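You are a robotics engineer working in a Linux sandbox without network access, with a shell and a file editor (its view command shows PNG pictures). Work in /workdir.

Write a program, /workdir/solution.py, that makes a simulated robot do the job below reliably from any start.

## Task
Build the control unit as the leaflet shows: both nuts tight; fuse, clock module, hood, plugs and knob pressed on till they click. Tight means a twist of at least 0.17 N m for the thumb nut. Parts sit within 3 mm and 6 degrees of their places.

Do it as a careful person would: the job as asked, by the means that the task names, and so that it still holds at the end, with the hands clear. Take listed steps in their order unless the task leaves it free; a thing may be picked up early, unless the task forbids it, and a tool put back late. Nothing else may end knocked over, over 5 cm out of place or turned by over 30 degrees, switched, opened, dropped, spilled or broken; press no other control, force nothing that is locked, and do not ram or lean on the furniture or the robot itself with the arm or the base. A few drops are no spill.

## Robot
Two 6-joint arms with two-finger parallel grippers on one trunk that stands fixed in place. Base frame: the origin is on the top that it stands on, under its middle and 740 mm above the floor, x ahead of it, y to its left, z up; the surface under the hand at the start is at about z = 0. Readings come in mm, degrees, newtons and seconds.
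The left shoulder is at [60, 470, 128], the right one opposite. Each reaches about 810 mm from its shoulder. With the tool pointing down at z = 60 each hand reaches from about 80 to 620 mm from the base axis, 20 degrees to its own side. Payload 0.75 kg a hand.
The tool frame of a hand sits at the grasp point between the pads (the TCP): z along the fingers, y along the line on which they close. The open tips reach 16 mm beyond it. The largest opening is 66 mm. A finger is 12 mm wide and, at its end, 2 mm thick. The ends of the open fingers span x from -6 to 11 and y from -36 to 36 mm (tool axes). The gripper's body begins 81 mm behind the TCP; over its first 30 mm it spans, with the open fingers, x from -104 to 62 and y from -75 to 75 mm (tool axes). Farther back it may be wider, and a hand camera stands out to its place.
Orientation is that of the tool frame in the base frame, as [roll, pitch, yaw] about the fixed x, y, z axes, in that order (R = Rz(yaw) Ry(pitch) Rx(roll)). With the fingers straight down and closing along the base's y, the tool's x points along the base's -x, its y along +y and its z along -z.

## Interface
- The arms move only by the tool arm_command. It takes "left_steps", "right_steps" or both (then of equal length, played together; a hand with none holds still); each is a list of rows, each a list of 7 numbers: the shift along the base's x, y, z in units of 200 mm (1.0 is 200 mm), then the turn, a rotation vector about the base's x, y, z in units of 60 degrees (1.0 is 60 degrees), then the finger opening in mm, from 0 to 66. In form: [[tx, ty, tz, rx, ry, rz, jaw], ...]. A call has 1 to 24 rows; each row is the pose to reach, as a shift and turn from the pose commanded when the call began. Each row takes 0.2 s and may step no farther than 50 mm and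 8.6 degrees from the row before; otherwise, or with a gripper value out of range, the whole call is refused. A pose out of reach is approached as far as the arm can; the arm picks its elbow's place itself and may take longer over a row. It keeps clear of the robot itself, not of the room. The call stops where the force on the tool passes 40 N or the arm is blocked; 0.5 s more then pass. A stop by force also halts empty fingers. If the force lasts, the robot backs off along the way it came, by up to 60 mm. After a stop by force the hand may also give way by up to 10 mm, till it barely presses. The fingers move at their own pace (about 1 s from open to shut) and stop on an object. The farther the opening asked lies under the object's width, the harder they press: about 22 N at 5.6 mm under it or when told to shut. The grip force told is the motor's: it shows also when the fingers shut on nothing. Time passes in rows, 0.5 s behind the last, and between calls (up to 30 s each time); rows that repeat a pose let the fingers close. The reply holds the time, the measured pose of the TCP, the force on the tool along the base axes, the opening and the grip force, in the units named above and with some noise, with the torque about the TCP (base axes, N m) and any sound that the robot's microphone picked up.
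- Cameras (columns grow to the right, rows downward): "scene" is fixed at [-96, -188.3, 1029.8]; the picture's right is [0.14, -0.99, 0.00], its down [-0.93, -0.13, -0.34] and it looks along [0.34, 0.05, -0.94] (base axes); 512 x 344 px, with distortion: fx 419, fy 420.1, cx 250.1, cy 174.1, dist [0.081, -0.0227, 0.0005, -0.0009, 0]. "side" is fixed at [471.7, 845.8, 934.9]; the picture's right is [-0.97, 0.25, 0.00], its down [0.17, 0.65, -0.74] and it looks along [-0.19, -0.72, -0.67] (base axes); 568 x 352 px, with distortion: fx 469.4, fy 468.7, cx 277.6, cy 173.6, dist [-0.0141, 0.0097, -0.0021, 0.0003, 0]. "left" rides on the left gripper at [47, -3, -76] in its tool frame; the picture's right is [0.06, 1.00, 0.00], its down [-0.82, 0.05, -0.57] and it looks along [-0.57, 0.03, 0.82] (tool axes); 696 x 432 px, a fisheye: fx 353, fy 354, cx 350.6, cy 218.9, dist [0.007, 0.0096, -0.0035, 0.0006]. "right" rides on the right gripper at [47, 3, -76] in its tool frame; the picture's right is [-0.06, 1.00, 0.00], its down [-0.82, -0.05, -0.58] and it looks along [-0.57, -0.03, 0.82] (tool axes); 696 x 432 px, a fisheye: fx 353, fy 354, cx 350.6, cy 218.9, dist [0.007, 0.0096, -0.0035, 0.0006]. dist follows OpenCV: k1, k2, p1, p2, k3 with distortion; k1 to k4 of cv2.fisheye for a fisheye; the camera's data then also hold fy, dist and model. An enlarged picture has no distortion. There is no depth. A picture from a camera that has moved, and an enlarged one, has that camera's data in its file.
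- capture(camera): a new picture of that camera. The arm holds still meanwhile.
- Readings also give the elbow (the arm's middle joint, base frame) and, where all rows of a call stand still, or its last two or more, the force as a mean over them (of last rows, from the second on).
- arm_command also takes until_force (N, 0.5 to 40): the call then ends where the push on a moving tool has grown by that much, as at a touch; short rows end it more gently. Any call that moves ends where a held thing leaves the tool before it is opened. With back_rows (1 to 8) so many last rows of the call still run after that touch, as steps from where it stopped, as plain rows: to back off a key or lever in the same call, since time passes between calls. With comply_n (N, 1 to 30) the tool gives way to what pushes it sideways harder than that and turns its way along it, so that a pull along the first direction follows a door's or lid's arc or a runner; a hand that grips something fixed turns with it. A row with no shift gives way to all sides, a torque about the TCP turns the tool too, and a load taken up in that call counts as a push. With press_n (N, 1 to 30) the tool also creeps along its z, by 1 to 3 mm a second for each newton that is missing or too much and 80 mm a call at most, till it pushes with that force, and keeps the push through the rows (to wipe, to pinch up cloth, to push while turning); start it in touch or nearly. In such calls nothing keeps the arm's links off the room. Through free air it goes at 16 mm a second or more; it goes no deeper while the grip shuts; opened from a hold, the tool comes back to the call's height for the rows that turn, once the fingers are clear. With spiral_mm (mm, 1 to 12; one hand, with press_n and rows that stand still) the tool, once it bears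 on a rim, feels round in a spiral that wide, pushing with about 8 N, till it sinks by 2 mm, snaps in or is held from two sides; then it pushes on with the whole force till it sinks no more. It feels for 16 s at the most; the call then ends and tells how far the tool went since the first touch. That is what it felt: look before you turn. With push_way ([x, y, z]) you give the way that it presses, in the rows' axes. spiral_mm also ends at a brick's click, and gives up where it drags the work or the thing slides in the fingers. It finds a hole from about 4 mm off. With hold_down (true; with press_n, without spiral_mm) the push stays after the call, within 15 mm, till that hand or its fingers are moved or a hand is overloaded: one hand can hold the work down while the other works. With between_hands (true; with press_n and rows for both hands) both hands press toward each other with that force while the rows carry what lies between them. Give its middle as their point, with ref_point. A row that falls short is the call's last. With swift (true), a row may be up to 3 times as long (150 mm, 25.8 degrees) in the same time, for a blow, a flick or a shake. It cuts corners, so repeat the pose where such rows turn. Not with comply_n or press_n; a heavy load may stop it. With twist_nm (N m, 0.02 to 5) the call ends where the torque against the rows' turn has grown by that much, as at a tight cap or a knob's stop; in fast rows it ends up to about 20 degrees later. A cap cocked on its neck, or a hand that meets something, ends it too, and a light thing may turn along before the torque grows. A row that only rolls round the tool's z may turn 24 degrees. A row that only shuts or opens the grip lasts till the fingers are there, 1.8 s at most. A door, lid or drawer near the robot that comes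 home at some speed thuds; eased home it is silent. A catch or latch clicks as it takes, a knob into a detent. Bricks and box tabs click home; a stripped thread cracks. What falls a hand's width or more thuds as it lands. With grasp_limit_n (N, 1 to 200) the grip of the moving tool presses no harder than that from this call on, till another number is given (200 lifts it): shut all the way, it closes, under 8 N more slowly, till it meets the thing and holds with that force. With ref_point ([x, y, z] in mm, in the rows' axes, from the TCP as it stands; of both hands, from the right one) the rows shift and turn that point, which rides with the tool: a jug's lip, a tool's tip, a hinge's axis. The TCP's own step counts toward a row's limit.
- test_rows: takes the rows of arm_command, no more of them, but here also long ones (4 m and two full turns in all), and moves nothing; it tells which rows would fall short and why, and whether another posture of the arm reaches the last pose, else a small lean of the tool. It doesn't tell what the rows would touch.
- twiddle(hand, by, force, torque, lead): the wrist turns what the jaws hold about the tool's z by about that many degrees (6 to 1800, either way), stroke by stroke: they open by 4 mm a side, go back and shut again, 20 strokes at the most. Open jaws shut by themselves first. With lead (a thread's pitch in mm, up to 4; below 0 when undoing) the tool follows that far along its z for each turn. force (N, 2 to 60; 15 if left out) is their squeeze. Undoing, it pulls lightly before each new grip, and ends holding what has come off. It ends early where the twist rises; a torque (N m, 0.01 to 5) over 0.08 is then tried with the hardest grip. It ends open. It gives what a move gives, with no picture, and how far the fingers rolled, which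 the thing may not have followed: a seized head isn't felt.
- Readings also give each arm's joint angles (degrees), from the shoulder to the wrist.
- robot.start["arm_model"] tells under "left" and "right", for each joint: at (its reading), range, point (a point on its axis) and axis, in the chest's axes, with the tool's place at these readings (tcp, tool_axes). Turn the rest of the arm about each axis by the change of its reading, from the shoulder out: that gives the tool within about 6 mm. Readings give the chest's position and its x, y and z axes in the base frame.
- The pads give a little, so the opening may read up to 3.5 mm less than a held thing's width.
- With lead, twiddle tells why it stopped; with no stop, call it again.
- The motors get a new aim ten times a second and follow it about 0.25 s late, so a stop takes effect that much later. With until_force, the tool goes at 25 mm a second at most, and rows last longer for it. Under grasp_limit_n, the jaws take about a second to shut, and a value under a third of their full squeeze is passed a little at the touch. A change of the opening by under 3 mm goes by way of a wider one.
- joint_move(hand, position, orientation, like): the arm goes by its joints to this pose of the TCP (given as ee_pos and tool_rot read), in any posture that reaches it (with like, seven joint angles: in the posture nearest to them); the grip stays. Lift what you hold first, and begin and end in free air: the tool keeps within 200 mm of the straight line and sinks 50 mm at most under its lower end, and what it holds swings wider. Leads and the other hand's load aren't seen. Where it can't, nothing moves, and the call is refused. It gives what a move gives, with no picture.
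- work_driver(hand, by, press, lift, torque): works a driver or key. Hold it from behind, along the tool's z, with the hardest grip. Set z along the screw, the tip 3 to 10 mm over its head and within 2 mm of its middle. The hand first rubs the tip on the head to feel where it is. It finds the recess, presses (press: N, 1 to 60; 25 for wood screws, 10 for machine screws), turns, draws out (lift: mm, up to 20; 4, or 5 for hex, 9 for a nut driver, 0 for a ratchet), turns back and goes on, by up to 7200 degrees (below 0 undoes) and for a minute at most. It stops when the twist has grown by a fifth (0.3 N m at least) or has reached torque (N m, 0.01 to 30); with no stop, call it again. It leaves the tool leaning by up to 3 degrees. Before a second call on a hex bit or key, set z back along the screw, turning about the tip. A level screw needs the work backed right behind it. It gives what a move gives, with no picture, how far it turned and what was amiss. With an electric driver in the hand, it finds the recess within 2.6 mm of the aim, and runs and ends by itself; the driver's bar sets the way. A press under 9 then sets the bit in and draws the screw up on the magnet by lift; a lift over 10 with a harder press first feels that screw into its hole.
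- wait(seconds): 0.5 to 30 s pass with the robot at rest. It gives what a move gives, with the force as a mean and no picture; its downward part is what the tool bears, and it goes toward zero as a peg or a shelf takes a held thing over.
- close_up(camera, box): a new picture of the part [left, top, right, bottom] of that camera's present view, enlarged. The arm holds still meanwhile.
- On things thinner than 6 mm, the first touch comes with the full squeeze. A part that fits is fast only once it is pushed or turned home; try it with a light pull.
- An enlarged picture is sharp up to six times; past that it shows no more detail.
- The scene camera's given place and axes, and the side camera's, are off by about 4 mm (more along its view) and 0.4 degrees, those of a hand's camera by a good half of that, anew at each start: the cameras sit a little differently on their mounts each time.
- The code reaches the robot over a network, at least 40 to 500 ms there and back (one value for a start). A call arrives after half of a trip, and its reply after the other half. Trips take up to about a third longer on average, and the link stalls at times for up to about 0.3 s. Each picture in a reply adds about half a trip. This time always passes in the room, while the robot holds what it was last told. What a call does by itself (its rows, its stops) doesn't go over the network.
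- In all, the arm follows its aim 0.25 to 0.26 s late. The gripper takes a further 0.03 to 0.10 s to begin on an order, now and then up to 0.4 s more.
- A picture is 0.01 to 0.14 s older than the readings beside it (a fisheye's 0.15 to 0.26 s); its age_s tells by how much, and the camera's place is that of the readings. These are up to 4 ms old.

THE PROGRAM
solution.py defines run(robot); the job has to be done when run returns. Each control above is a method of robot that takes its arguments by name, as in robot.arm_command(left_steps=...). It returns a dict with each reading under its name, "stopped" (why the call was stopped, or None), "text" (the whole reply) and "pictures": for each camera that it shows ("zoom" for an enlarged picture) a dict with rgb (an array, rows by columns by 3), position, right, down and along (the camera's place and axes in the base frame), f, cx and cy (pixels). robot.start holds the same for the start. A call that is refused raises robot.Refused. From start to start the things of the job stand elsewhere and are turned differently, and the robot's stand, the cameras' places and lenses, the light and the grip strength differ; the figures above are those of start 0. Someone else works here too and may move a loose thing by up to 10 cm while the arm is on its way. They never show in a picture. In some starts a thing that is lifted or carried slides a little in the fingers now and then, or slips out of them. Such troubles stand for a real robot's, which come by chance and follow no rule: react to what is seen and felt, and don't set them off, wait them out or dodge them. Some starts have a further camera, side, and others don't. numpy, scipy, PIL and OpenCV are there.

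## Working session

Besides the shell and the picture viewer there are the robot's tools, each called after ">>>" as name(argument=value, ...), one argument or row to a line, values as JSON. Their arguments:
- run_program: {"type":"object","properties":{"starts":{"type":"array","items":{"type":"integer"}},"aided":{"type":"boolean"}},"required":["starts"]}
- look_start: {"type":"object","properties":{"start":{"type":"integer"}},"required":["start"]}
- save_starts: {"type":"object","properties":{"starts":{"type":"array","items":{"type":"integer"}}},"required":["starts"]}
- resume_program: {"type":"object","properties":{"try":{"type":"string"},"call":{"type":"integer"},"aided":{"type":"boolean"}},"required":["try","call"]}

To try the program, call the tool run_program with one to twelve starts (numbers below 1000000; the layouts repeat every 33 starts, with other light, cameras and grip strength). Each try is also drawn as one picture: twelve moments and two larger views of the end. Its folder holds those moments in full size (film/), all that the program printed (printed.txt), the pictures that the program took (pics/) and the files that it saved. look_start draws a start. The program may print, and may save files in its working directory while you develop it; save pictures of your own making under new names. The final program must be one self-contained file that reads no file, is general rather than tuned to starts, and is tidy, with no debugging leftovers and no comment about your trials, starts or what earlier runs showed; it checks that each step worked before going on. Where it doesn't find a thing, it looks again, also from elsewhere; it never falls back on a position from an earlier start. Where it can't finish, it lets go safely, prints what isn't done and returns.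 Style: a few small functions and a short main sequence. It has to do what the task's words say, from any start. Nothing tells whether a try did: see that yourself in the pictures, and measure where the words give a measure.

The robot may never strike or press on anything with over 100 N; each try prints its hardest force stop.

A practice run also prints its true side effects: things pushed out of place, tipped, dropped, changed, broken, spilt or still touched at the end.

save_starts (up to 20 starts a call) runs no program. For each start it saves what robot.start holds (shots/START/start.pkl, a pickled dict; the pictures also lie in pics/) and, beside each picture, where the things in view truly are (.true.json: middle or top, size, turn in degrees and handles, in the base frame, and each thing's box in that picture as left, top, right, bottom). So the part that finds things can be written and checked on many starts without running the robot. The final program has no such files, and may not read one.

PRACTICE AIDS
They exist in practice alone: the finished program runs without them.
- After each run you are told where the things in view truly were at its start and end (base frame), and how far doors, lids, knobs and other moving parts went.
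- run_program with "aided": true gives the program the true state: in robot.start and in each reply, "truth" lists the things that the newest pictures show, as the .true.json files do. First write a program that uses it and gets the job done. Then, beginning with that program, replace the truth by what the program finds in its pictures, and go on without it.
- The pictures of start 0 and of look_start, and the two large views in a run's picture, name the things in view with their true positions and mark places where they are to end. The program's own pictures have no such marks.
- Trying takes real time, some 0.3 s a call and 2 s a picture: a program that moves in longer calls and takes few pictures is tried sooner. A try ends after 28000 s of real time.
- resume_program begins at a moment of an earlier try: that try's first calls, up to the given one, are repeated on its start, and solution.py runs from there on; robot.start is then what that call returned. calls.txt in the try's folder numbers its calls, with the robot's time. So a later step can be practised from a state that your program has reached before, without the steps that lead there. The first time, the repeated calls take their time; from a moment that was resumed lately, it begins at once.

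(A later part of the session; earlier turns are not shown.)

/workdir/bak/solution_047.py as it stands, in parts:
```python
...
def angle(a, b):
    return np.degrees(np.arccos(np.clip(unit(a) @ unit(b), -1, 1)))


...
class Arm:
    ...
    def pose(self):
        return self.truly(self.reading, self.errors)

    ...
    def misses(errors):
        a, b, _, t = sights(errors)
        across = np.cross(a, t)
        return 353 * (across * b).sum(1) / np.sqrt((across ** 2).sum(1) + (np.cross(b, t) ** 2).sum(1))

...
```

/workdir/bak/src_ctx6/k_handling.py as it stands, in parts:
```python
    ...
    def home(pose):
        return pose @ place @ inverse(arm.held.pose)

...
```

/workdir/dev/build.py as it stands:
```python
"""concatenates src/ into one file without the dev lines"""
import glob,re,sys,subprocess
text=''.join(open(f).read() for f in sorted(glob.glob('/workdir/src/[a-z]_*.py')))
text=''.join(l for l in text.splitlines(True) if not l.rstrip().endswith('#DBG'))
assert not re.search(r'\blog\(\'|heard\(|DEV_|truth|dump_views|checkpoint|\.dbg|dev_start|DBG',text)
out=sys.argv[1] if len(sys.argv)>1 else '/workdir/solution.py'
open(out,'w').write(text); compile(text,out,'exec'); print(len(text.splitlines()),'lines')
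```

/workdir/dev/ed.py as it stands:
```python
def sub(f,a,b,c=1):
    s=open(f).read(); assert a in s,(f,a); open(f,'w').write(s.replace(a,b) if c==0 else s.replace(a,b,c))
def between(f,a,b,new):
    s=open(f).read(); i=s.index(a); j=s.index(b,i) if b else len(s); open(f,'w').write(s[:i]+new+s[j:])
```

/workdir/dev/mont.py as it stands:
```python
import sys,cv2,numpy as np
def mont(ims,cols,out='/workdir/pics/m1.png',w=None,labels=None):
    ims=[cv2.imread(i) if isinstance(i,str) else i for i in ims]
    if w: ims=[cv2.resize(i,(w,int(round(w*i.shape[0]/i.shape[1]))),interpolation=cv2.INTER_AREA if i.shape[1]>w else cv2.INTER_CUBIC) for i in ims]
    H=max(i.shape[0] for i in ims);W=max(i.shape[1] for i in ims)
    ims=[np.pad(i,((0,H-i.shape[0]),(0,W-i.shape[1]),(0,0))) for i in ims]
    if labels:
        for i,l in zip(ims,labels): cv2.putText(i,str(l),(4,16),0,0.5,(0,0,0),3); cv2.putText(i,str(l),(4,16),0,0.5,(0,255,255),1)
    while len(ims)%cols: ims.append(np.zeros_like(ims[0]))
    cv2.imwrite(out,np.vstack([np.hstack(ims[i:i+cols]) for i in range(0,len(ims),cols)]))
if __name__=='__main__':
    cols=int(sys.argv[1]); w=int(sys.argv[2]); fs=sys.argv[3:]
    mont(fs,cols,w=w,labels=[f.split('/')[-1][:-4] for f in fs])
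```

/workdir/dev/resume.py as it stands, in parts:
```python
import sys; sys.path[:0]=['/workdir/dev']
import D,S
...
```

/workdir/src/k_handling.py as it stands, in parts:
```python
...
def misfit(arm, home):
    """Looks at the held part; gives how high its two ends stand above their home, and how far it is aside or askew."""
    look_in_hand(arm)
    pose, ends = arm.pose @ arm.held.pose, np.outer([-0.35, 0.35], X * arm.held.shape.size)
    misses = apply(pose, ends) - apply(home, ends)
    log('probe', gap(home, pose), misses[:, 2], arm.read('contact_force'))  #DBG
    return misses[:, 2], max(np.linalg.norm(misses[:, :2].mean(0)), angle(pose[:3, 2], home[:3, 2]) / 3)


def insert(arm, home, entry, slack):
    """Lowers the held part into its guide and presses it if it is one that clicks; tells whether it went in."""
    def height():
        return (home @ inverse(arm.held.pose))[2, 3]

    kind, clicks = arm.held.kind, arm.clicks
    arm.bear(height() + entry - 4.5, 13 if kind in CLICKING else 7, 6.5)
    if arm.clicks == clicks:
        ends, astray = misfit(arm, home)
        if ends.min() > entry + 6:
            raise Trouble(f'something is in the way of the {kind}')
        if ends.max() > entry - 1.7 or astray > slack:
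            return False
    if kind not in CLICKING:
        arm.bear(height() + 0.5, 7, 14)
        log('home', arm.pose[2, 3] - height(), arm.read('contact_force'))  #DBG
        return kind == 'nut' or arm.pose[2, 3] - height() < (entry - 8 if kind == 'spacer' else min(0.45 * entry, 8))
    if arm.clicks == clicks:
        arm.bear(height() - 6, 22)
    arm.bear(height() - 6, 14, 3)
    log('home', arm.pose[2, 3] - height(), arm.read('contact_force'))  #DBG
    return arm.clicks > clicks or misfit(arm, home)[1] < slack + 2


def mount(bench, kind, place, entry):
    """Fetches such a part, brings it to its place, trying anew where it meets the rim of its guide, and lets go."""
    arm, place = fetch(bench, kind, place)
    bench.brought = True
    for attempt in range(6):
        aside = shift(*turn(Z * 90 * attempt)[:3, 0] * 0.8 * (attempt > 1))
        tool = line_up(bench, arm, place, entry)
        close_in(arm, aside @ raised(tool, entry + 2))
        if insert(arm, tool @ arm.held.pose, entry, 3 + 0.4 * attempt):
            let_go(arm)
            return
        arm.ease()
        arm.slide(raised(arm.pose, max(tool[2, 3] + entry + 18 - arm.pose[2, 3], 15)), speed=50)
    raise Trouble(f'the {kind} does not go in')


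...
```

View /workdir/runs/047_start48/film.png

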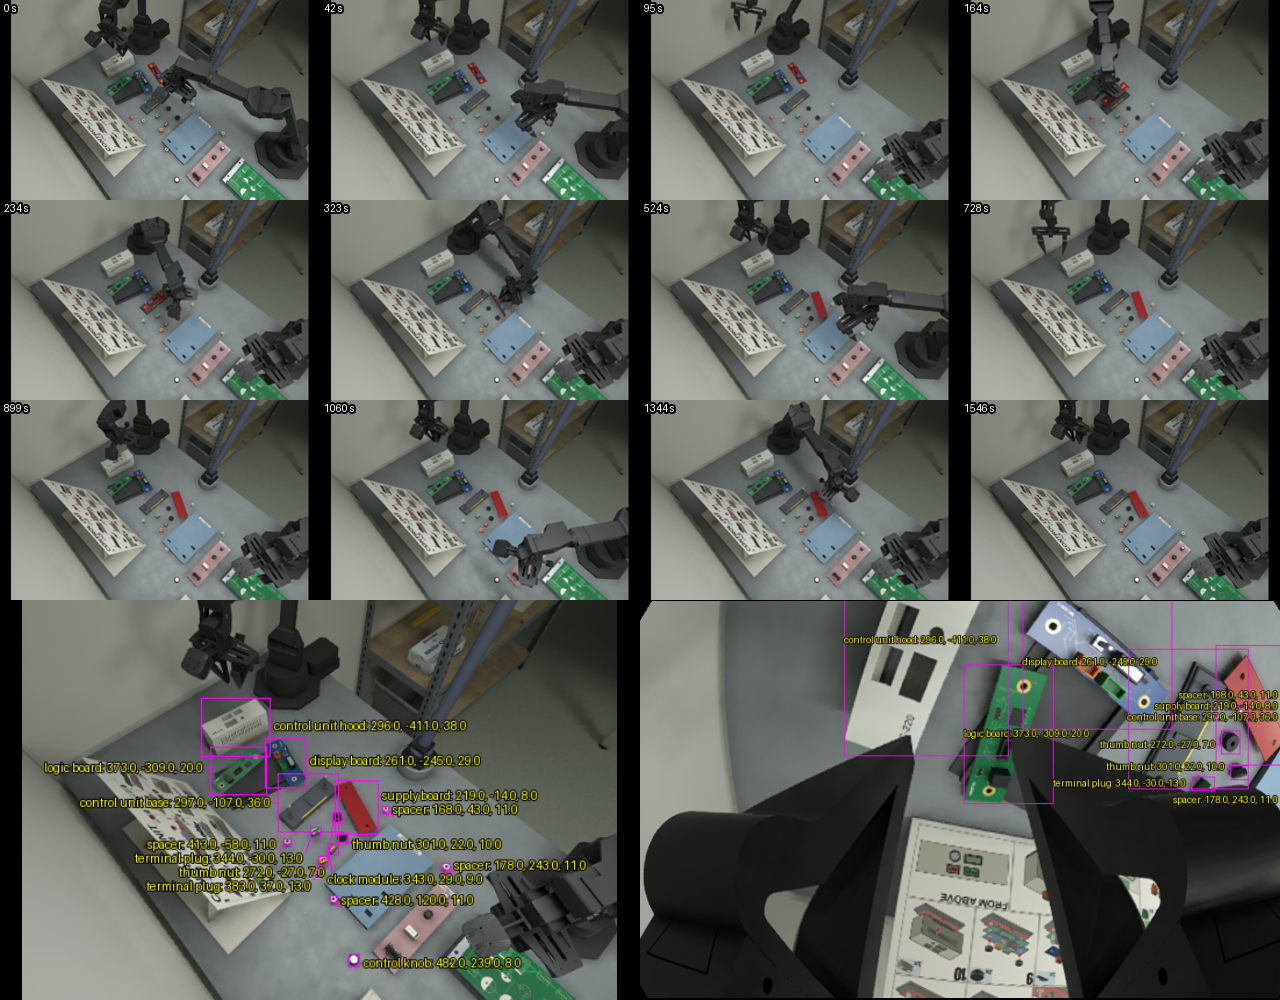

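```bash
cd /workdir; python3 dev/mont.py 6 300 $(ls runs/047_start48/pics/*_zoom.png | sort -V | head -24); sed -n 72,135p runs/047_start48/calls.txt | cut -c1-100 | awk '{printf "%s | ",$0}'
```

```text
72 105.1 s arm_command | 73 105.9 s arm_command | 74 138.3 s arm_command | 75 138.5 s close_up | 76 140.2 s arm_command | 77 140.3 s close_up | 78 142.2 s arm_command | 79 143.8 s arm_command | 80 143.9 s close_up | 81 145.3 s arm_command | 82 146.7 s arm_command | 83 148.1 s arm_command | 84 149.2 s arm_command | 85 150.6 s arm_command | 86 152.3 s arm_command | 87 155.3 s arm_command | 88 155.5 s close_up | 89 157.0 s arm_command | 90 158.4 s arm_command | 91 158.5 s close_up | 92 161.1 s arm_command | 93 162.5 s arm_command | 94 163.9 s arm_command | 95 165.4 s arm_command | 96 167.0 s arm_command | 97 167.1 s close_up | 98 168.9 s arm_command | 99 170.5 s arm_command | 100 172.2 s arm_command | 101 173.6 s arm_command | 102 175.1 s arm_command | 103 176.5 s arm_command | 104 178.0 s arm_command | 105 179.4 s arm_command | 106 179.5 s close_up | 107 181.1 s arm_command | 108 181.2 s close_up | 109 186.9 s arm_command | 110 187.9 s arm_command | 111 188.0 s close_up | 112 190.4 s arm_command | 113 190.5 s close_up | 114 193.6 s arm_command | 115 195.4 s arm_command | 116 195.5 s close_up | 117 196.9 s arm_command | 118 198.3 s arm_command | 119 199.8 s arm_command | 120 201.2 s arm_command | 121 202.4 s arm_command | 122 203.9 s arm_command | 123 205.5 s arm_command | 124 207.9 s arm_command | 125 209.8 s arm_command | 126 211.4 s arm_command | 127 212.8 s arm_command | 128 214.5 s arm_command | 129 215.9 s arm_command | 130 217.8 s arm_command | 131 219.2 s arm_command | 132 220.9 s arm_command | 133 225.6 s arm_command | 134 227.8 s arm_command | 135 227.9 s close_up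 | 
```

View /workdir/pics/m1.png

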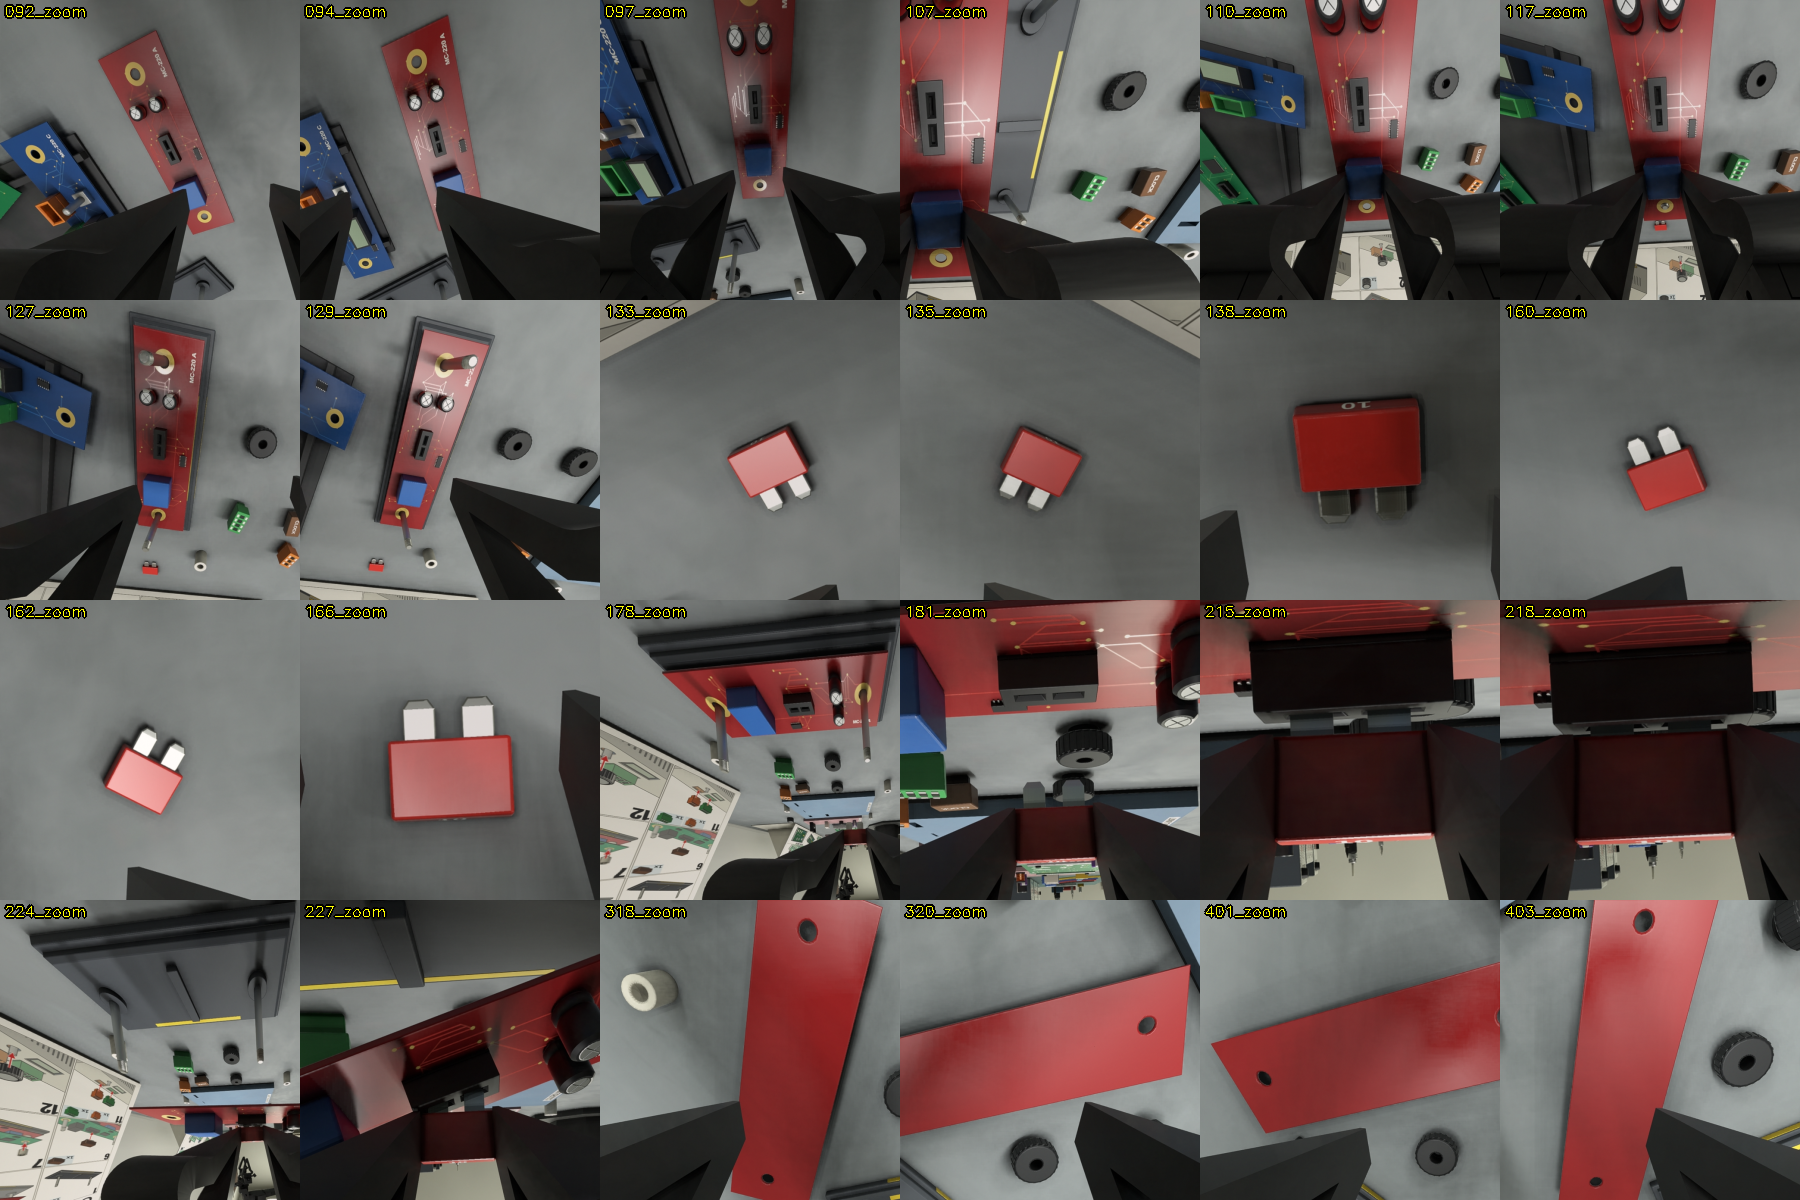

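```bash
cd /workdir; cat > /tmp/w/e3.py <<'E'
import sys; sys.path[:0]=['/workdir/dev']
from ed import *
K='src/k_handling.py'
sub(K,"def insert(arm, home, entry, slack):","def insert(arm, home, entry):")
sub(K,"    return arm.clicks > clicks or misfit(arm, home)[1] < slack + 2\n","    return True  # once pressed, it would take its board along if it were drawn out\n")
sub(K,'''gives how high its two ends stand above their home, and how far it is aside or askew."""''','''gives how high its two ends stand above their home, and whether it is aside or askew."""''')
sub(K,"max(np.linalg.norm(misses[:, :2].mean(0)), angle(pose[:3, 2], home[:3, 2]) / 3)","np.linalg.norm(misses[:, :2].mean(0)) > 4.5 or angle(pose[:3, 2], home[:3, 2]) > 18")
sub(K,"or astray > slack:","or astray:")
sub(K,"entry, 3 + 0.4 * attempt):","entry):")
E
python3 /tmp/w/e3.py; python3 dev/build.py bak/solution_final.py; diff bak/solution_047.py bak/solution_final.py; grep -n close_up runs/047_start48/calls.txt | sed -n 15,20p; cat dev/resume.py
Z() { ls runs/047_start$1/pics/*_zoom.png | sort -V; }; Z 84 | wc -l; python3 dev/mont.py 8 230 $(Z 59 | sed -n 9,24p) $(Z 64 | sed -n 14,21p) $(Z 84 | awk 'NR>100 && NR%9==0' | head -16)
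```

```text
1942 lines
1685c1685
<     """Looks at the held part; gives how high its two ends stand above their home, and how far it is aside or askew."""
---
>     """Looks at the held part; gives how high its two ends stand above their home, and whether it is aside or askew."""
1689c1689
<     return misses[:, 2], max(np.linalg.norm(misses[:, :2].mean(0)), angle(pose[:3, 2], home[:3, 2]) / 3)
---
>     return misses[:, 2], np.linalg.norm(misses[:, :2].mean(0)) > 4.5 or angle(pose[:3, 2], home[:3, 2]) > 18
1692c1692
< def insert(arm, home, entry, slack):
---
> def insert(arm, home, entry):
1703c1703
<         if ends.max() > entry - 1.7 or astray > slack:
---
>         if ends.max() > entry - 1.7 or astray:
1711c1711
<     return arm.clicks > clicks or misfit(arm, home)[1] < slack + 2
---
>     return True  # once pressed, it would take its board along if it were drawn out
1722c1722
<         if insert(arm, tool @ arm.held.pose, entry, 3 + 0.4 * attempt):
---
>         if insert(arm, tool @ arm.held.pose, entry):
151:151 252.9 s close_up
154:154 256.2 s close_up
185:185 299.3 s close_up
188:188 302.8 s close_up
193:193 309.8 s close_up
196:196 313.0 s close_up
import sys; sys.path[:0]=['/workdir/dev']
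import D,S
def run(robot):
    S.DEV_LIMIT=LIMIT; S.DEV_UNTIL=UNTIL; S.DEV_RESUME='/workdir/runs/CK'
    r=D.Counted(robot); r.start=D.FakeRobot(0).start
    S.run(r)
217
```

View /workdir/pics/m1.png

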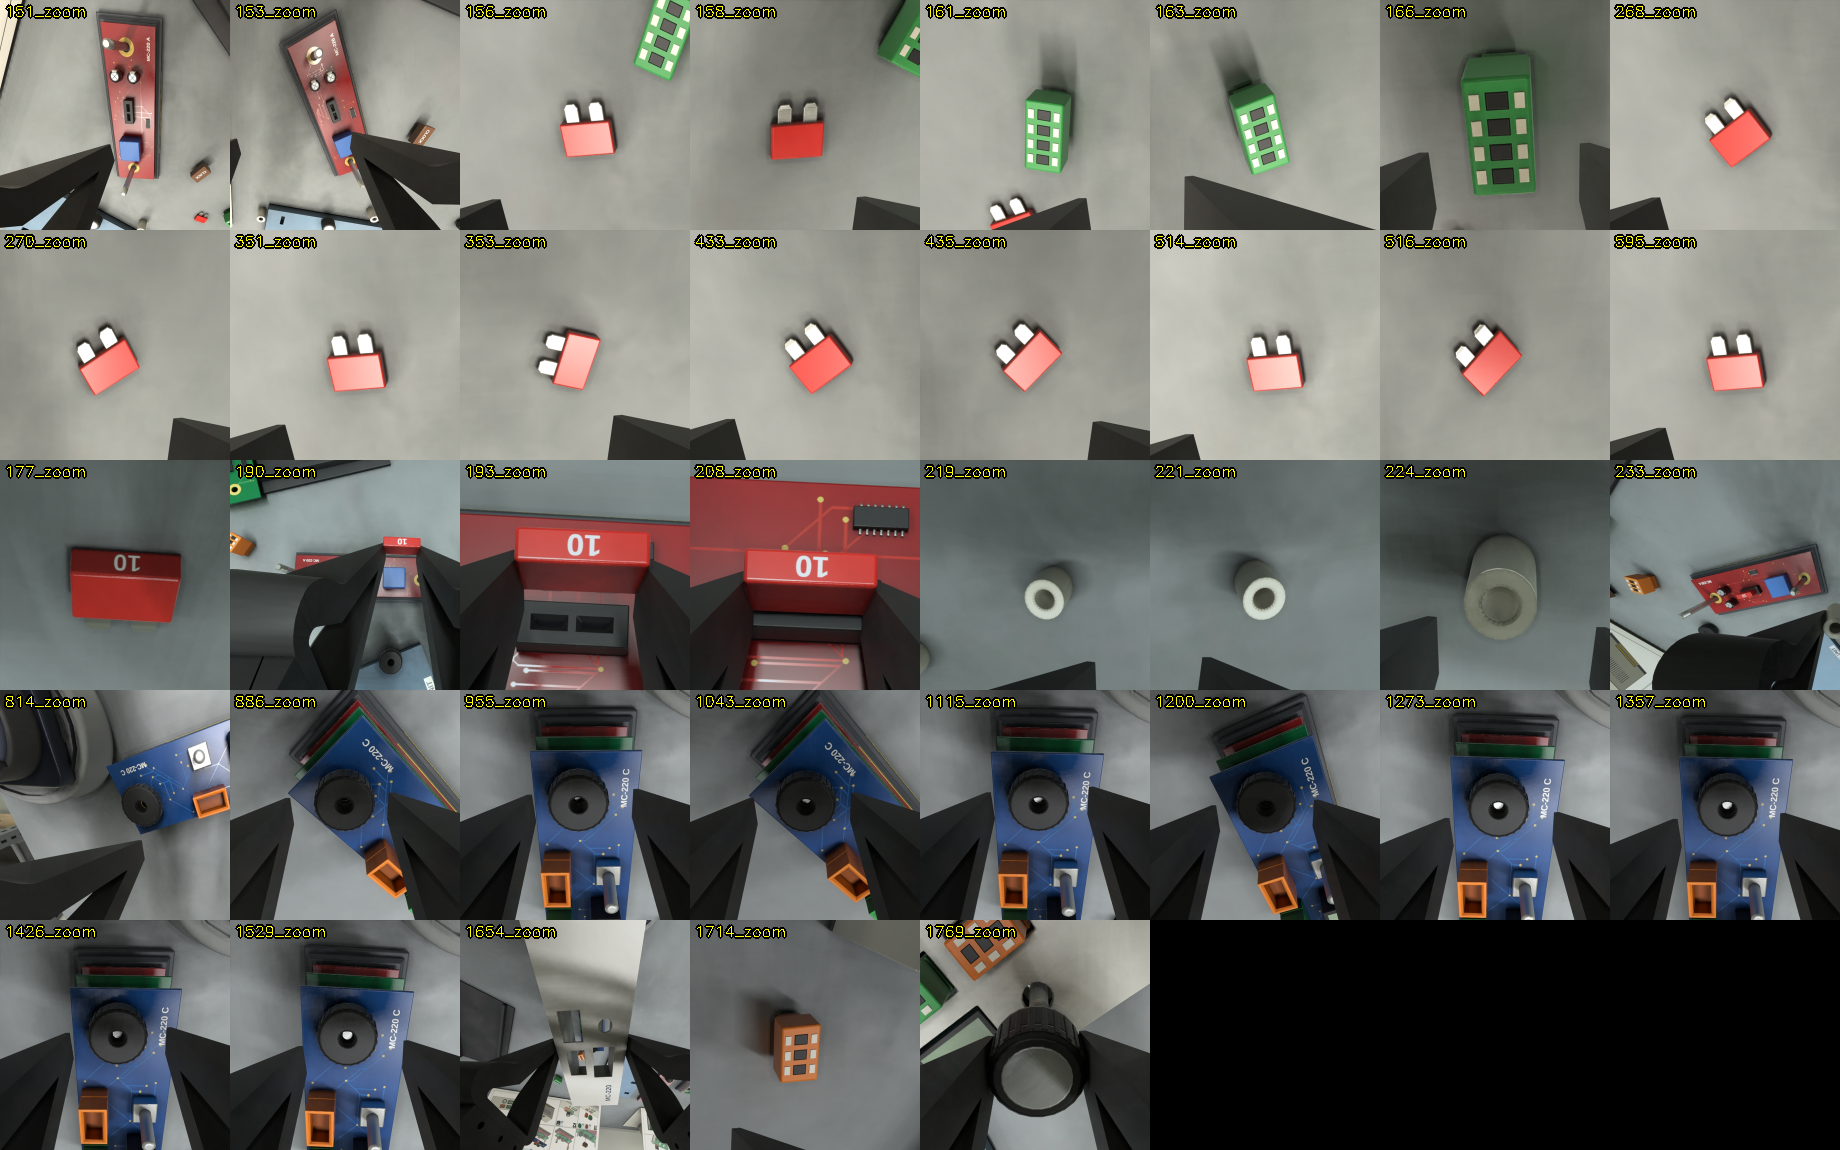

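>>> save_starts(
  starts=[48,59],
)

```text
shots/48: start.pkl, pics/000_scene.true.json, pics/000_right.true.json, pics/000_left.true.json, pics/000_side.true.json
shots/59: start.pkl, pics/000_scene.true.json, pics/000_right.true.json, pics/000_left.true.json, pics/000_side.true.json
```

```bash
cd /workdir && diff solution.py bak/solution_final.py; python3 dev/build.py /tmp/check.py; diff /tmp/check.py bak/solution_final.py && echo same; wc -l solution.py; grep -n "ATTEMPTS" solution.py
```

```text
1685c1685
<     """Looks at the held part; gives how high its two ends stand above their home, and how far it is aside or askew."""
---
>     """Looks at the held part; gives how high its two ends stand above their home, and whether it is aside or askew."""
1689c1689
<     return misses[:, 2], max(np.linalg.norm(misses[:, :2].mean(0)), angle(pose[:3, 2], home[:3, 2]) / 3)
---
>     return misses[:, 2], np.linalg.norm(misses[:, :2].mean(0)) > 4.5 or angle(pose[:3, 2], home[:3, 2]) > 18
1692c1692
< def insert(arm, home, entry, slack):
---
> def insert(arm, home, entry):
1703c1703
<         if ends.max() > entry - 1.7 or astray > slack:
---
>         if ends.max() > entry - 1.7 or astray:
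1711c1711
<     return arm.clicks > clicks or misfit(arm, home)[1] < slack + 2
---
>     return True  # once pressed, it would take its board along if it were drawn out
1722c1722
<         if insert(arm, tool @ arm.held.pose, entry, 3 + 0.4 * attempt):
---
>         if insert(arm, tool @ arm.held.pose, entry):
1942 lines
same
1942 solution.py
1878:ATTEMPTS = 8
1918:    for bench.failures in range(ATTEMPTS):
```

```bash
cd /workdir && sed -n 1560,1942p solution.py
```

```text
    if score < 0.4 or arm.read('opening') < 2:
        raise Trouble(f'the {thing.kind} is not in the fingers as it was')
    arm.held = thing.at(inverse(view.tool) @ thing.pose)
    view.cover.append(thing)
    return view


def let_go(arm):
    """Opens the fingers a little and rises."""
    arm.ease(max(3, arm.load / 3))
    arm.held = None
    arm.grip(arm.read('opening') + 8)
    arm.slide(raised(arm.pose, 25), speed=60)


def set_down(bench, arm, pose):
    thing, tool = arm.held.at(pose), pose @ inverse(arm.held.pose)
    bench.go(arm, raised(tool, 25))
    arm.creep(raised(tool, 5), 2)
    arm.bear(tool[2, 3] - 1.5, 4.5, 4)
    let_go(arm)
    bench.loose.append(thing)
    return thing


def make_room(bench, things):
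    """Lays the first of these loose parts that can be grasped on a free spot."""
    for thing in things:
        move = bench.clearing(thing)
        if move:
            thing = bench.examine(thing, move)
            move = bench.clearing(thing)
        if move:
            pick(bench, thing, move[0])
            set_down(bench, move[0].arm, move[1])
            bench.doubted.clear()
            return


def fetch(bench, kind, place):
    """Picks up such a part, setting it down and grasping it anew till it is held so that it can be mounted.

    Gives the arm, and the place turned as the part will sit there.
    """
    parts = [thing for thing in bench.loose if thing.kind == kind]
    if not parts:
        if bench.failures > 2:  # it may lie under a large part
            make_room(bench, [thing for thing in bench.loose if not thing.shape.small][bench.failures - 3:])
        raise Trouble(f'no {kind} is to be seen')
    thing, goal = parts[bench.failures // 2 % len(parts)], bench.base.pose @ place
    for _ in range(5):
        move = bench.plan(thing, goal)
        if move or not bench.in_the_way(thing, 0):
            thing = bench.examine(thing, move)
            move = bench.plan(thing, goal)
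        if not move:
            make_room(bench, bench.in_the_way(thing, 0) or bench.in_the_way(thing, 30))
            raise Trouble(f'there is no room to grasp the {kind}')
        grasp, pose, final = move
        pick(bench, thing, grasp)
        if final:
            return grasp.arm, inverse(bench.base.pose) @ pose
        thing = set_down(bench, grasp.arm, pose)
    raise Trouble(f'the {kind} could not be turned upright')


def free_hand(bench):
    """Lays what the working hand holds on a free spot, or else back where it was."""
    arm = bench.busy
    if arm and arm.held and arm.read('opening') > 2:
        lift(arm)
        thing, width = arm.held.at(arm.pose @ arm.held.pose), arm.read('opening')
        layings = bench.layings(thing, [Grasp(arm, inverse(arm.held.pose), width, width, 0)], bench.relief())
        set_down(bench, arm, next(layings, (None, arm.origin))[1])
    elif arm and (arm.held or arm.jaw == 0):
        let_go(arm)


# ---------------------------------------------------------------- mounting

CLICKING = ('fuse', 'clock module', 'hood', 'green plug', 'orange plug', 'knob')


def guide_for(bench, kind):
    """That piece of the unit which guides such a part, and what may hide it."""
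    if bench.top.kind == 'hood':
        display = [thing for thing in bench.unit if 'board' in thing.kind][-1]
        return Thing(SHAPES['terminals'], display.pose), bench.unit[bench.unit.index(bench.top) + 1:]
    guide = bench.top if kind in CLICKING and kind != 'hood' else bench.base
    return guide, [thing for thing in bench.unit if thing is not guide]


def line_up(bench, arm, place, entry):
    """Brings the held part over its place and measures both; gives the tool's pose with the part at home."""
    tool, small = bench.base.pose @ place @ inverse(arm.held.pose), arm.held.shape.small
    corners, whole = apply(tool, arm.held.corners), np.vstack([thing.corners for thing in bench.unit])
    height = entry + 22 if small else max(entry + 22, whole[:, 2].max() - corners[:, 2].min() + 12)
    aside = tool[:3, 1] * [1, 1, 0] * (40 if small else 45 + 1.2 * arm.held.shape.size[2])
    beside = [perch(arm, shift(*way * aside) @ perch(arm, raised(tool, height))) for way in (1, -1)]
    bench.go(arm, handiest(arm, np.array(beside), arm.angles(tool)))
    views = [arm.close_up(whole)]
    arm.slide(perch(arm, raised(tool, height)))
    if arm.pose[2, 3] > tool[2, 3] + height + 8:
        arm.slide(raised(tool, height), speed=100)
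    views.append(look_in_hand(arm, [corners]))
    bench.track(views)
    guide, cover = guide_for(bench, arm.held.kind)
    fitted, = fit([guide], views, 1.5, cover, (0.5, 0.5, 0.1, 0.1, 0.1, 0.3))
    return fitted.pose @ inverse(guide.pose) @ bench.base.pose @ place @ inverse(arm.held.pose)


def close_in(arm, tool):
    """Creeps down to the pose, starting anew till the tool ends right on it."""
    for attempt in range(5):
        if attempt or angle(arm.pose[:3, 2], tool[:3, 2]) > 1.5:
            height = max(arm.pose[2, 3] - tool[2, 3], 18)
            arm.take_bearings()
            arm.slide(raised(tool, height + 14), speed=80)
            arm.slide(raised(tool, height), speed=80)
        miss = arm.creep(tool, 4)
        if miss < 0.7 + 0.1 * attempt:
            return


def misfit(arm, home):
    """Looks at the held part; gives how high its two ends stand above their home, and how far it is aside or askew."""
    look_in_hand(arm)
    pose, ends = arm.pose @ arm.held.pose, np.outer([-0.35, 0.35], X * arm.held.shape.size)
    misses = apply(pose, ends) - apply(home, ends)
    return misses[:, 2], max(np.linalg.norm(misses[:, :2].mean(0)), angle(pose[:3, 2], home[:3, 2]) / 3)


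def insert(arm, home, entry, slack):
    """Lowers the held part into its guide and presses it if it is one that clicks; tells whether it went in."""
    def height():
        return (home @ inverse(arm.held.pose))[2, 3]

    kind, clicks = arm.held.kind, arm.clicks
    arm.bear(height() + entry - 4.5, 13 if kind in CLICKING else 7, 6.5)
    if arm.clicks == clicks:
        ends, astray = misfit(arm, home)
        if ends.min() > entry + 6:
            raise Trouble(f'something is in the way of the {kind}')
        if ends.max() > entry - 1.7 or astray > slack:
            return False
    if kind not in CLICKING:
        arm.bear(height() + 0.5, 7, 14)
        return kind == 'nut' or arm.pose[2, 3] - height() < (entry - 8 if kind == 'spacer' else min(0.45 * entry, 8))
    if arm.clicks == clicks:
        arm.bear(height() - 6, 22)
    arm.bear(height() - 6, 14, 3)
    return arm.clicks > clicks or misfit(arm, home)[1] < slack + 2


def mount(bench, kind, place, entry):
    """Fetches such a part, brings it to its place, trying anew where it meets the rim of its guide, and lets go."""
    arm, place = fetch(bench, kind, place)
    bench.brought = True
    for attempt in range(6):
        aside = shift(*turn(Z * 90 * attempt)[:3, 0] * 0.8 * (attempt > 1))
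        tool = line_up(bench, arm, place, entry)
        close_in(arm, aside @ raised(tool, entry + 2))
        if insert(arm, tool @ arm.held.pose, entry, 3 + 0.4 * attempt):
            let_go(arm)
            return
        arm.ease()
        arm.slide(raised(arm.pose, max(tool[2, 3] + entry + 18 - arm.pose[2, 3], 15)), speed=50)
    raise Trouble(f'the {kind} does not go in')


def press(bench, part):
    """Presses on the part with the shut fingertips till something clicks; gives how high above its supposed top they end."""
    point = apply(part.pose, [0, 2.5 * (part.kind == 'hood'), part.shape.corners[:, 2].max()])
    arm, relief = bench.arms_for(point)[0], bench.relief()
    poses = [tool_pose(point, heading) @ shift(*-TIP) for heading in range(0, 360, 15)]
    poses = [pose for pose in poses if relief.clears(apply(raised(pose, 9), hand_points(0, 0)), 1)] or poses
    tool = handiest(arm, np.array(poses), arm.wanted)
    bench.go(arm, raised(tool, 22), 0)
    close_in(arm, raised(tool, 3))
    arm.bear(tool[2, 3] - 14, 24)
    felt = arm.pose[2, 3] - tool[2, 3]
    arm.ease()
    arm.slide(raised(arm.pose, 20), speed=50)
    return felt


def inspect(bench, kind, place, entry):
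    """Looks at a place on the unit; gives how high above it such a part stands, or None. One that is amiss counts as loose."""
    part = Thing(SHAPES[kind], bench.base.pose @ place, kind)
    arm = bench.busy or bench.arms_for(part.centre)[0]
    views = bench.look(arm, apply(part.pose, part.shape.centre + (part.shape.corners - part.shape.centre) * (3 if part.shape.small else 1)))
    bench.track(views, part)
    home = bench.base.pose @ place
    starts = [part.at(raised(home, height)) for height in ([0, entry / 2, entry] if entry < 15 else [0])]
    found = [fit(fit([start], views, 4, bench.unit), views, 2, bench.unit)[0] for start in starts]
    seen_part = max(found, key=lambda thing: agreement(thing, views, bench.unit))
    miss = gap(home, seen_part.pose)
    if outline(seen_part, views, bench.unit) < (0.4 if part.shape.small else 0.32) or agreement(seen_part, views, bench.unit) < 0.18:
        return None
    askew = max(angle(seen_part.pose[:3, 2], home[:3, 2]), abs(miss[5]) * (kind not in ROUND))
    if np.linalg.norm((seen_part.centre - part.at(home).centre)[:2]) < 2.7 and askew < (15 if part.shape.small else 4):
        return miss[2]
    bench.loose = [seen_part] + [thing for thing in bench.loose if np.linalg.norm(thing.centre - seen_part.centre) > 12]


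# ---------------------------------------------------------------- tightening a nut

TIGHT, AMPLE = 0.27, 0.3  # N m; the reading holds about 0.1 of friction beside the twist that is asked
NUT_OPENING, NUT_REACH = 33, 520


def draw_near(bench):
    """Slides the unit a little if a post stands so far out that no hand could turn a nut on it."""
    def reach(pose):
        return np.min([arm.reach(apply(pose, np.c_[POSTS, [0, 0]])) for arm in bench.arms], axis=0).max()

    def clear(step, spare):
        return all(around.clears(apply(nudged(start, share * step), swept), spare) for share in (0.5, 1))

    start, arm = levelled(bench.base.pose), bench.arms_for(bench.base.centre)[0]
    if reach(start) < NUT_REACH:
        return
    relief, around = bench.relief(), Relief(bench.fixed + bench.furniture + bench.loose)
    grips = [tool_pose((x, 0, 17), heading) for x in (0, -35, 35, -70, 70) for heading in (0, 180)]
    grips = np.array([grip for grip in grips if relief.clears(apply(start @ grip, hand_points(66, 66)), 2)])
    if not len(grips):
        return
    grip = inverse(start) @ handiest(arm, start @ grips, arm.wanted, abs(grips[:, 0, 3]) / 15)
    swept = np.vstack([apply(grip, hand_points(66, 66)), bench.base.shape.edges.points + Z])
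    steps = [np.array([x, y, 0, 0, 0, spin]) for x, y in itertools.product(range(-40, 41, 8), repeat=2)
             for spin in range(-20, 21, 10) if np.hypot(x, y) < 43]
    steps = sorted([step for step in steps if reach(nudged(start, step)) < reach(start) - 8],
                   key=lambda step: max(reach(nudged(start, step)), NUT_REACH - 8) + np.linalg.norm(step[:2]) / 5 + abs(step[5]) / 2)
    step = next((step for spare, count in [(20, 30), (4, None)] for step in steps[:count] if clear(step, spare)), None)
    if step is None:
        return
    bench.track(bench.look(arm, bench.base.corners, start @ grip))
    tool, goal = bench.base.pose @ grip, nudged(bench.base.pose, step)
    bench.go(arm, raised(tool, 25))
    arm.creep(tool, 3)
    arm.grip(0)
    if arm.read('opening') < 52:
        raise Trouble('the fingers missed the base')
    arm.slide(raised(goal @ grip, 3), speed=20)
    arm.bear(tool[2, 3] - 1, 5, 3)
    let_go(arm)
    bench.unit = carried(bench.unit, bench.base.pose, goal)


def stroke_at(bench, arm, pose):
    """The upright tool round a nut at this pose, rolled right back, and how far it has room to roll from there."""
    tool, relief = shift(*pose[:2, 3], pose[2, 3] + 21) @ DOWN, bench.relief()
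    rolls = np.arange(-165, 166, 15)
    poses = tool @ turn(np.outer(rolls - arm.angles(tool)[5], Z))
    free = [relief.clears(apply(pose, hand_points(NUT_OPENING, 24)), 2) for pose in poses]
    first, last = max(((i, j) for i, j in itertools.combinations(range(len(rolls)), 2) if all(free[i:j + 1])),
                      key=lambda pair: pair[1] - pair[0], default=(0, 6))
    return poses[first], rolls[last] - rolls[first]


def turn_nut(arm, stroke, nearly_home):
    """One stroke, pressing down lest the base turn along; gives the greatest twist on the seated nut."""
    height, twist = arm.pose[2, 3], 0
    arm.bear(height - 3, 14 if nearly_home else 12, 3)
    if not nearly_home:
        arm.roll(stroke, 20, twist_nm=0.1)
    elif arm.roll(stroke - 15, 5, twist_nm=0.08):
        arm.bear(height - 3.5, 14, 3)
        for _ in range(6):
            arm.roll(3, 1.5)
            twist = max(twist, arm.twist)
            if twist > AMPLE:
                break
    return twist


def screw_down(bench, place, height):
    """Runs a nut down its post from that height and tightens it, finding it anew before each stroke."""
    arm = bench.arms_for((bench.base.pose @ place)[:3, 3])[0]
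    nut = Thing(SHAPES['nut'], raised(bench.base.pose @ place, height), 'nut')
    bench.go(arm, raised(stroke_at(bench, arm, nut.pose)[0], 22), NUT_OPENING)
    views, twist = [arm.close_up(bench.top.corners)], 0
    for count in range(40):
        bench.track(views, nut)
        nut, = fit([nut.at(raised(bench.base.pose @ place, height))], views, 3, bench.unit, (0.5, 0.5, 2, 1, 1, 0.01))
        if outline(nut, views, bench.unit) < 0.45:
            raise Trouble('the nut is not on its post')
        height = gap(bench.base.pose @ place, nut.pose)[2]
        bench.threaded |= height < 3
        tool, stroke = stroke_at(bench, arm, nut.pose)
        arm.slide(raised(tool, 17), speed=60)
        arm.creep(tool, 3)
        arm.bear(tool[2, 3], 6, 3)
        arm.grip(0)
        twist = max(twist, turn_nut(arm, stroke, height < stroke / 330))
        arm.ease()
        arm.grip(NUT_OPENING)
        arm.slide(raised(arm.pose, 30), speed=80)
        if twist > (AMPLE if count < 12 else TIGHT):
            print(f'nut: tightened to a reading of {twist:.2f} N m')
            return
        views = []
        for share in (0.5, 1):
            arm.roll(share * (arm.angles(tool)[5] - arm.wanted[5]), 23)
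            views.append(arm.close_up(apply(nut.pose, nut.shape.corners * 2.5)))
    raise Trouble('the nut does not get tight')


# ---------------------------------------------------------------- the job

# The leaflet's steps: the part, its place in the axes of the base, and how high above that it enters its guide.
STEPS = [
    ('supply board', (0, 0, 15), 57), ('fuse', (8, 3, 17.4), 7),
    *[('spacer', (*post, 16.6), 55.4) for post in POSTS], ('logic board', (0, 0, 38.6), 33.4), ('clock module', (4, 3, 41.4), 6.8),
    *[('spacer', (*post, 40.2), 31.8) for post in POSTS], ('display board', (0, 0, 62.2), 9.8),
    *[('nut', (*post, 63.8), 8.2) for post in POSTS], ('hood', (0, 0, 6.6), 5),
    ('green plug', (-15, 14, 71.8), 10.3), ('orange plug', (19, 14, 71.8), 10.3), ('knob', (19, -11, 84.2), 10),
]
ATTEMPTS = 8


def press_home(bench, kind, place, entry, height):
    """Presses on a part that stands so high above its place; tells whether it clicked or, if unheard, is both felt and seen home."""
    clicks = bench.clicks
    felt = height + press(bench, Thing(SHAPES[kind], raised(bench.base.pose @ place, height), kind))
    bench.brought = felt > -4 and bench.failures % 2 == 0  # if it is not there, or after two presses in vain, it is looked for anew
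    if bench.clicks > clicks:
        return True
    height = inspect(bench, kind, place, entry) if -4 < felt < 5 else None
    return height is not None and height < 1.5


def install(bench, steps, clicks):
    """Does the first of the steps, or what is left to do of it, and sees that the part sits at its place."""
    def clicked():
        return kind in CLICKING and bench.clicks > clicks

    kinds = [step[0] for step in steps]
    kind, place, entry = kinds[0], shift(*steps[0][1]), steps[0][2]
    height = inspect(bench, kind, place, entry) if bench.brought and not clicked() else None
    if height is None and not clicked() and not bench.threaded:
        if bench.failures and sum(thing.kind == kind for thing in bench.loose) < kinds.count(kind):
            bench.loose += bench.strays(kind)
        if 'nut' in kinds and not bench.failures:
            draw_near(bench)
        mount(bench, kind, place, entry)
        height = None if clicked() else inspect(bench, kind, place, entry)
    if kind == 'nut' and (height is not None or bench.threaded):
        screw_down(bench, place, height or 0)
    elif not clicked():
        if height is None or not (press_home(bench, kind, place, entry, height) if kind in CLICKING else height < 3.2):
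            raise Trouble(f'the {kind} is not home')
    bench.unit.append(Thing(SHAPES[kind], bench.base.pose @ place, kind))


def work_on(bench, steps):
    """Tries the first of the steps till it is done, with a new look at the whole bench after each failure."""
    clicks, bench.brought, bench.threaded = bench.clicks, False, False
    for bench.failures in range(ATTEMPTS):
        try:
            if bench.failures or not bench.loose:
                free_hand(bench)
                bench.survey([step[0] for step in steps], shift(*steps[0][1]))
            install(bench, steps, clicks)
            return True
        except Exception as trouble:
            print(f'{steps[0][0]}: {trouble}')
    return False


def run(robot):
    bench, steps = Bench(robot), list(STEPS)
    while steps and work_on(bench, steps):
        steps.pop(0)
    try:
        free_hand(bench)
        for part in bench.unit[-3:]:
            if not steps and bench.clicks < len(CLICKING):  # a click is missing; these parts can still be reached
                press(bench, part)
        bench.make_way()
    except Exception as trouble:
        print(trouble)
    print('Not done: ' + ', '.join(step[0] for step in steps) if steps else 'The control unit is built.')
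```

```bash
cd /workdir && ls dev src bak | head -100; cat dev/replay.py; sed -n 170,200p runs/047_start48/calls.txt | cut -c1-200; cat runs/047_start48/printed.txt | head -50
```

```text
bak:
solution_043.py
solution_047.py
solution_final.py
src_1943
src_ctx5
src_ctx6
src_ctx7a
src_ctx9_start
src_run022
src_run023
src_run026
src_run033
src_run034
src_run035
src_run043
src_run047

dev:
D.py
S.py
__pycache__
ba.py
build.py
driver.py
ed.py
fit1.py
fit2.py
fit3.py
kin.py
lg.sh
mont.py
replay.py
res.sh
resume.py
show.py
sol_steps1.py
t_blob.py
t_cal.py
t_cal2.py
t_col.py
t_cover.py
t_dims.py
t_find.py
t_fit.py
t_fit2.py
t_fit3.py
t_furn.py
t_furn2.py
t_grip.py
t_inv.py
t_jl.py
t_jr.py
t_map.py
t_meas.py
t_mot.py
t_ortho.py
t_ov.py
t_plan.py
t_press.py
t_recal.py
t_scale.py
t_seed.py
t_seed2.py
t_show.py
t_survey.py
t_true.py
t_wall.py
x_pin.py
x_rock.py
xl.py

src:
a_geometry.py
b_shapes.py
c_parts.py
d_views.py
e_fitting.py
e_search.py
f_arms.py
g_calibration.py
h_survey.py
i_planning.py
j_bench.py
k_handling.py
l_nuts.py
m_main.py
"""rebuilds arms and views of a run of the tidy file from its pictures"""
import sys; sys.path[:0]=['/workdir/dev']
from D import *
def pic_of(f):
    pic=json.load(open(f[:-3]+'json')); pic['rgb']=cv2.imread(f)[...,::-1].copy(); return pic
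def view_of(f,arm,jaw):
    pic=pic_of(f); cam=picture_axes(pic); cam[:3,3]=pic['position']; reading=cam@inverse(arm.given)
    v=View(pic,arm.camera(reading,arm.errors)); v.arm=arm; v.reading=reading; v.tool=arm.truly(reading,arm.errors); v.cover=[Thing(fingers(jaw),v.tool)]; v.jaw=jaw; return v
def bench_of(run):
    s=int(run.split('start')[-1]); B=Bench(FakeRobot(s)); views=[]
    for a in B.arms:
        cam=picture_axes(a.lens); cam[:3,3]=a.lens['position']; a.given=inverse(a.reading)@cam
        fs=sorted(glob.glob(run+'/pics/*_%s.png'%a.side),key=lambda f:int(f.split('/')[-1].split('_')[0]))[1:1+len(SURVEY[a.side])]
        views+=[view_of(f,a,66) for f in fs]
    c=run+'/cal.pkl'
    if not os.path.exists(c):
        P=calibrate(B.arms,views)
        dump((P,[(a.errors,bench_grey([v for v in views if v.arm is a])) for a in B.arms]),c)
    B.cloud,E=pickle.load(open(c,'rb'))
    for a,(e,g) in zip(B.arms,E): a.errors,a.grey=e,g
    for v in views: v.pose=v.arm.camera(v.reading,v.arm.errors); v.cover=[v.cover[0].at(v.arm.truly(v.reading,v.arm.errors))]
    B.views=views; B.zoom=lambda i,side,jaw:view_of(run+'/pics/%03d_zoom.png'%i,B.arms[side=='r'],jaw)
    return B
if __name__=='__main__':
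    for s in sys.argv[1:]:
        B=bench_of('/workdir/runs/043_start'+s); P=B.cloud
        for a in B.arms: print(s,a.side,a.errors,a.given[:3,3])
        for k in ('base','tray','hood'):
            t,=take_stock(B.views,[k],B.fixed); print(' ',k,t.pose[:3,3],rotvec(t.pose))
def set_unit(B,n,pose):
    B.unit=[Thing(SHAPES['base'],pose,'base')]+[Thing(SHAPES[k],pose@shift(*p),k) for k,p,e in STEPS[:n]]
def side_of(B,run,i):
    """which arm took the zoom: the one for which the unit's fit is better"""
170 278.8 s arm_command
171 280.3 s arm_command
172 281.7 s arm_command
173 283.2 s arm_command
174 284.7 s arm_command
175 286.1 s arm_command
176 287.5 s arm_command
177 289.0 s arm_command
178 290.4 s arm_command
179 292.0 s arm_command
180 293.5 s arm_command
181 294.9 s arm_command
182 296.4 s arm_command
183 297.8 s arm_command
184 299.2 s arm_command
185 299.3 s close_up
186 301.1 s arm_command
187 302.7 s arm_command
188 302.8 s close_up
189 305.3 s arm_command
190 306.8 s arm_command
191 308.2 s arm_command
192 309.6 s arm_command
193 309.8 s close_up
194 311.1 s arm_command
195 312.9 s arm_command
196 313.0 s close_up
197 316.8 s arm_command
198 321.5 s arm_command
199 323.3 s arm_command
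200 324.8 s arm_command
fuse: the unit is not where it was
fuse: the unit is not where it was
fuse: the unit is not where it was
fuse: the fuse is not where it was
fuse: the fingers missed the fuse
fuse: there is no room to grasp the fuse
fuse: the fingers missed the fuse
fuse: the fuse is not where it was
Not done: fuse, spacer, spacer, logic board, clock module, spacer, spacer, display board, nut, nut, hood, green plug, orange plug, knob
```

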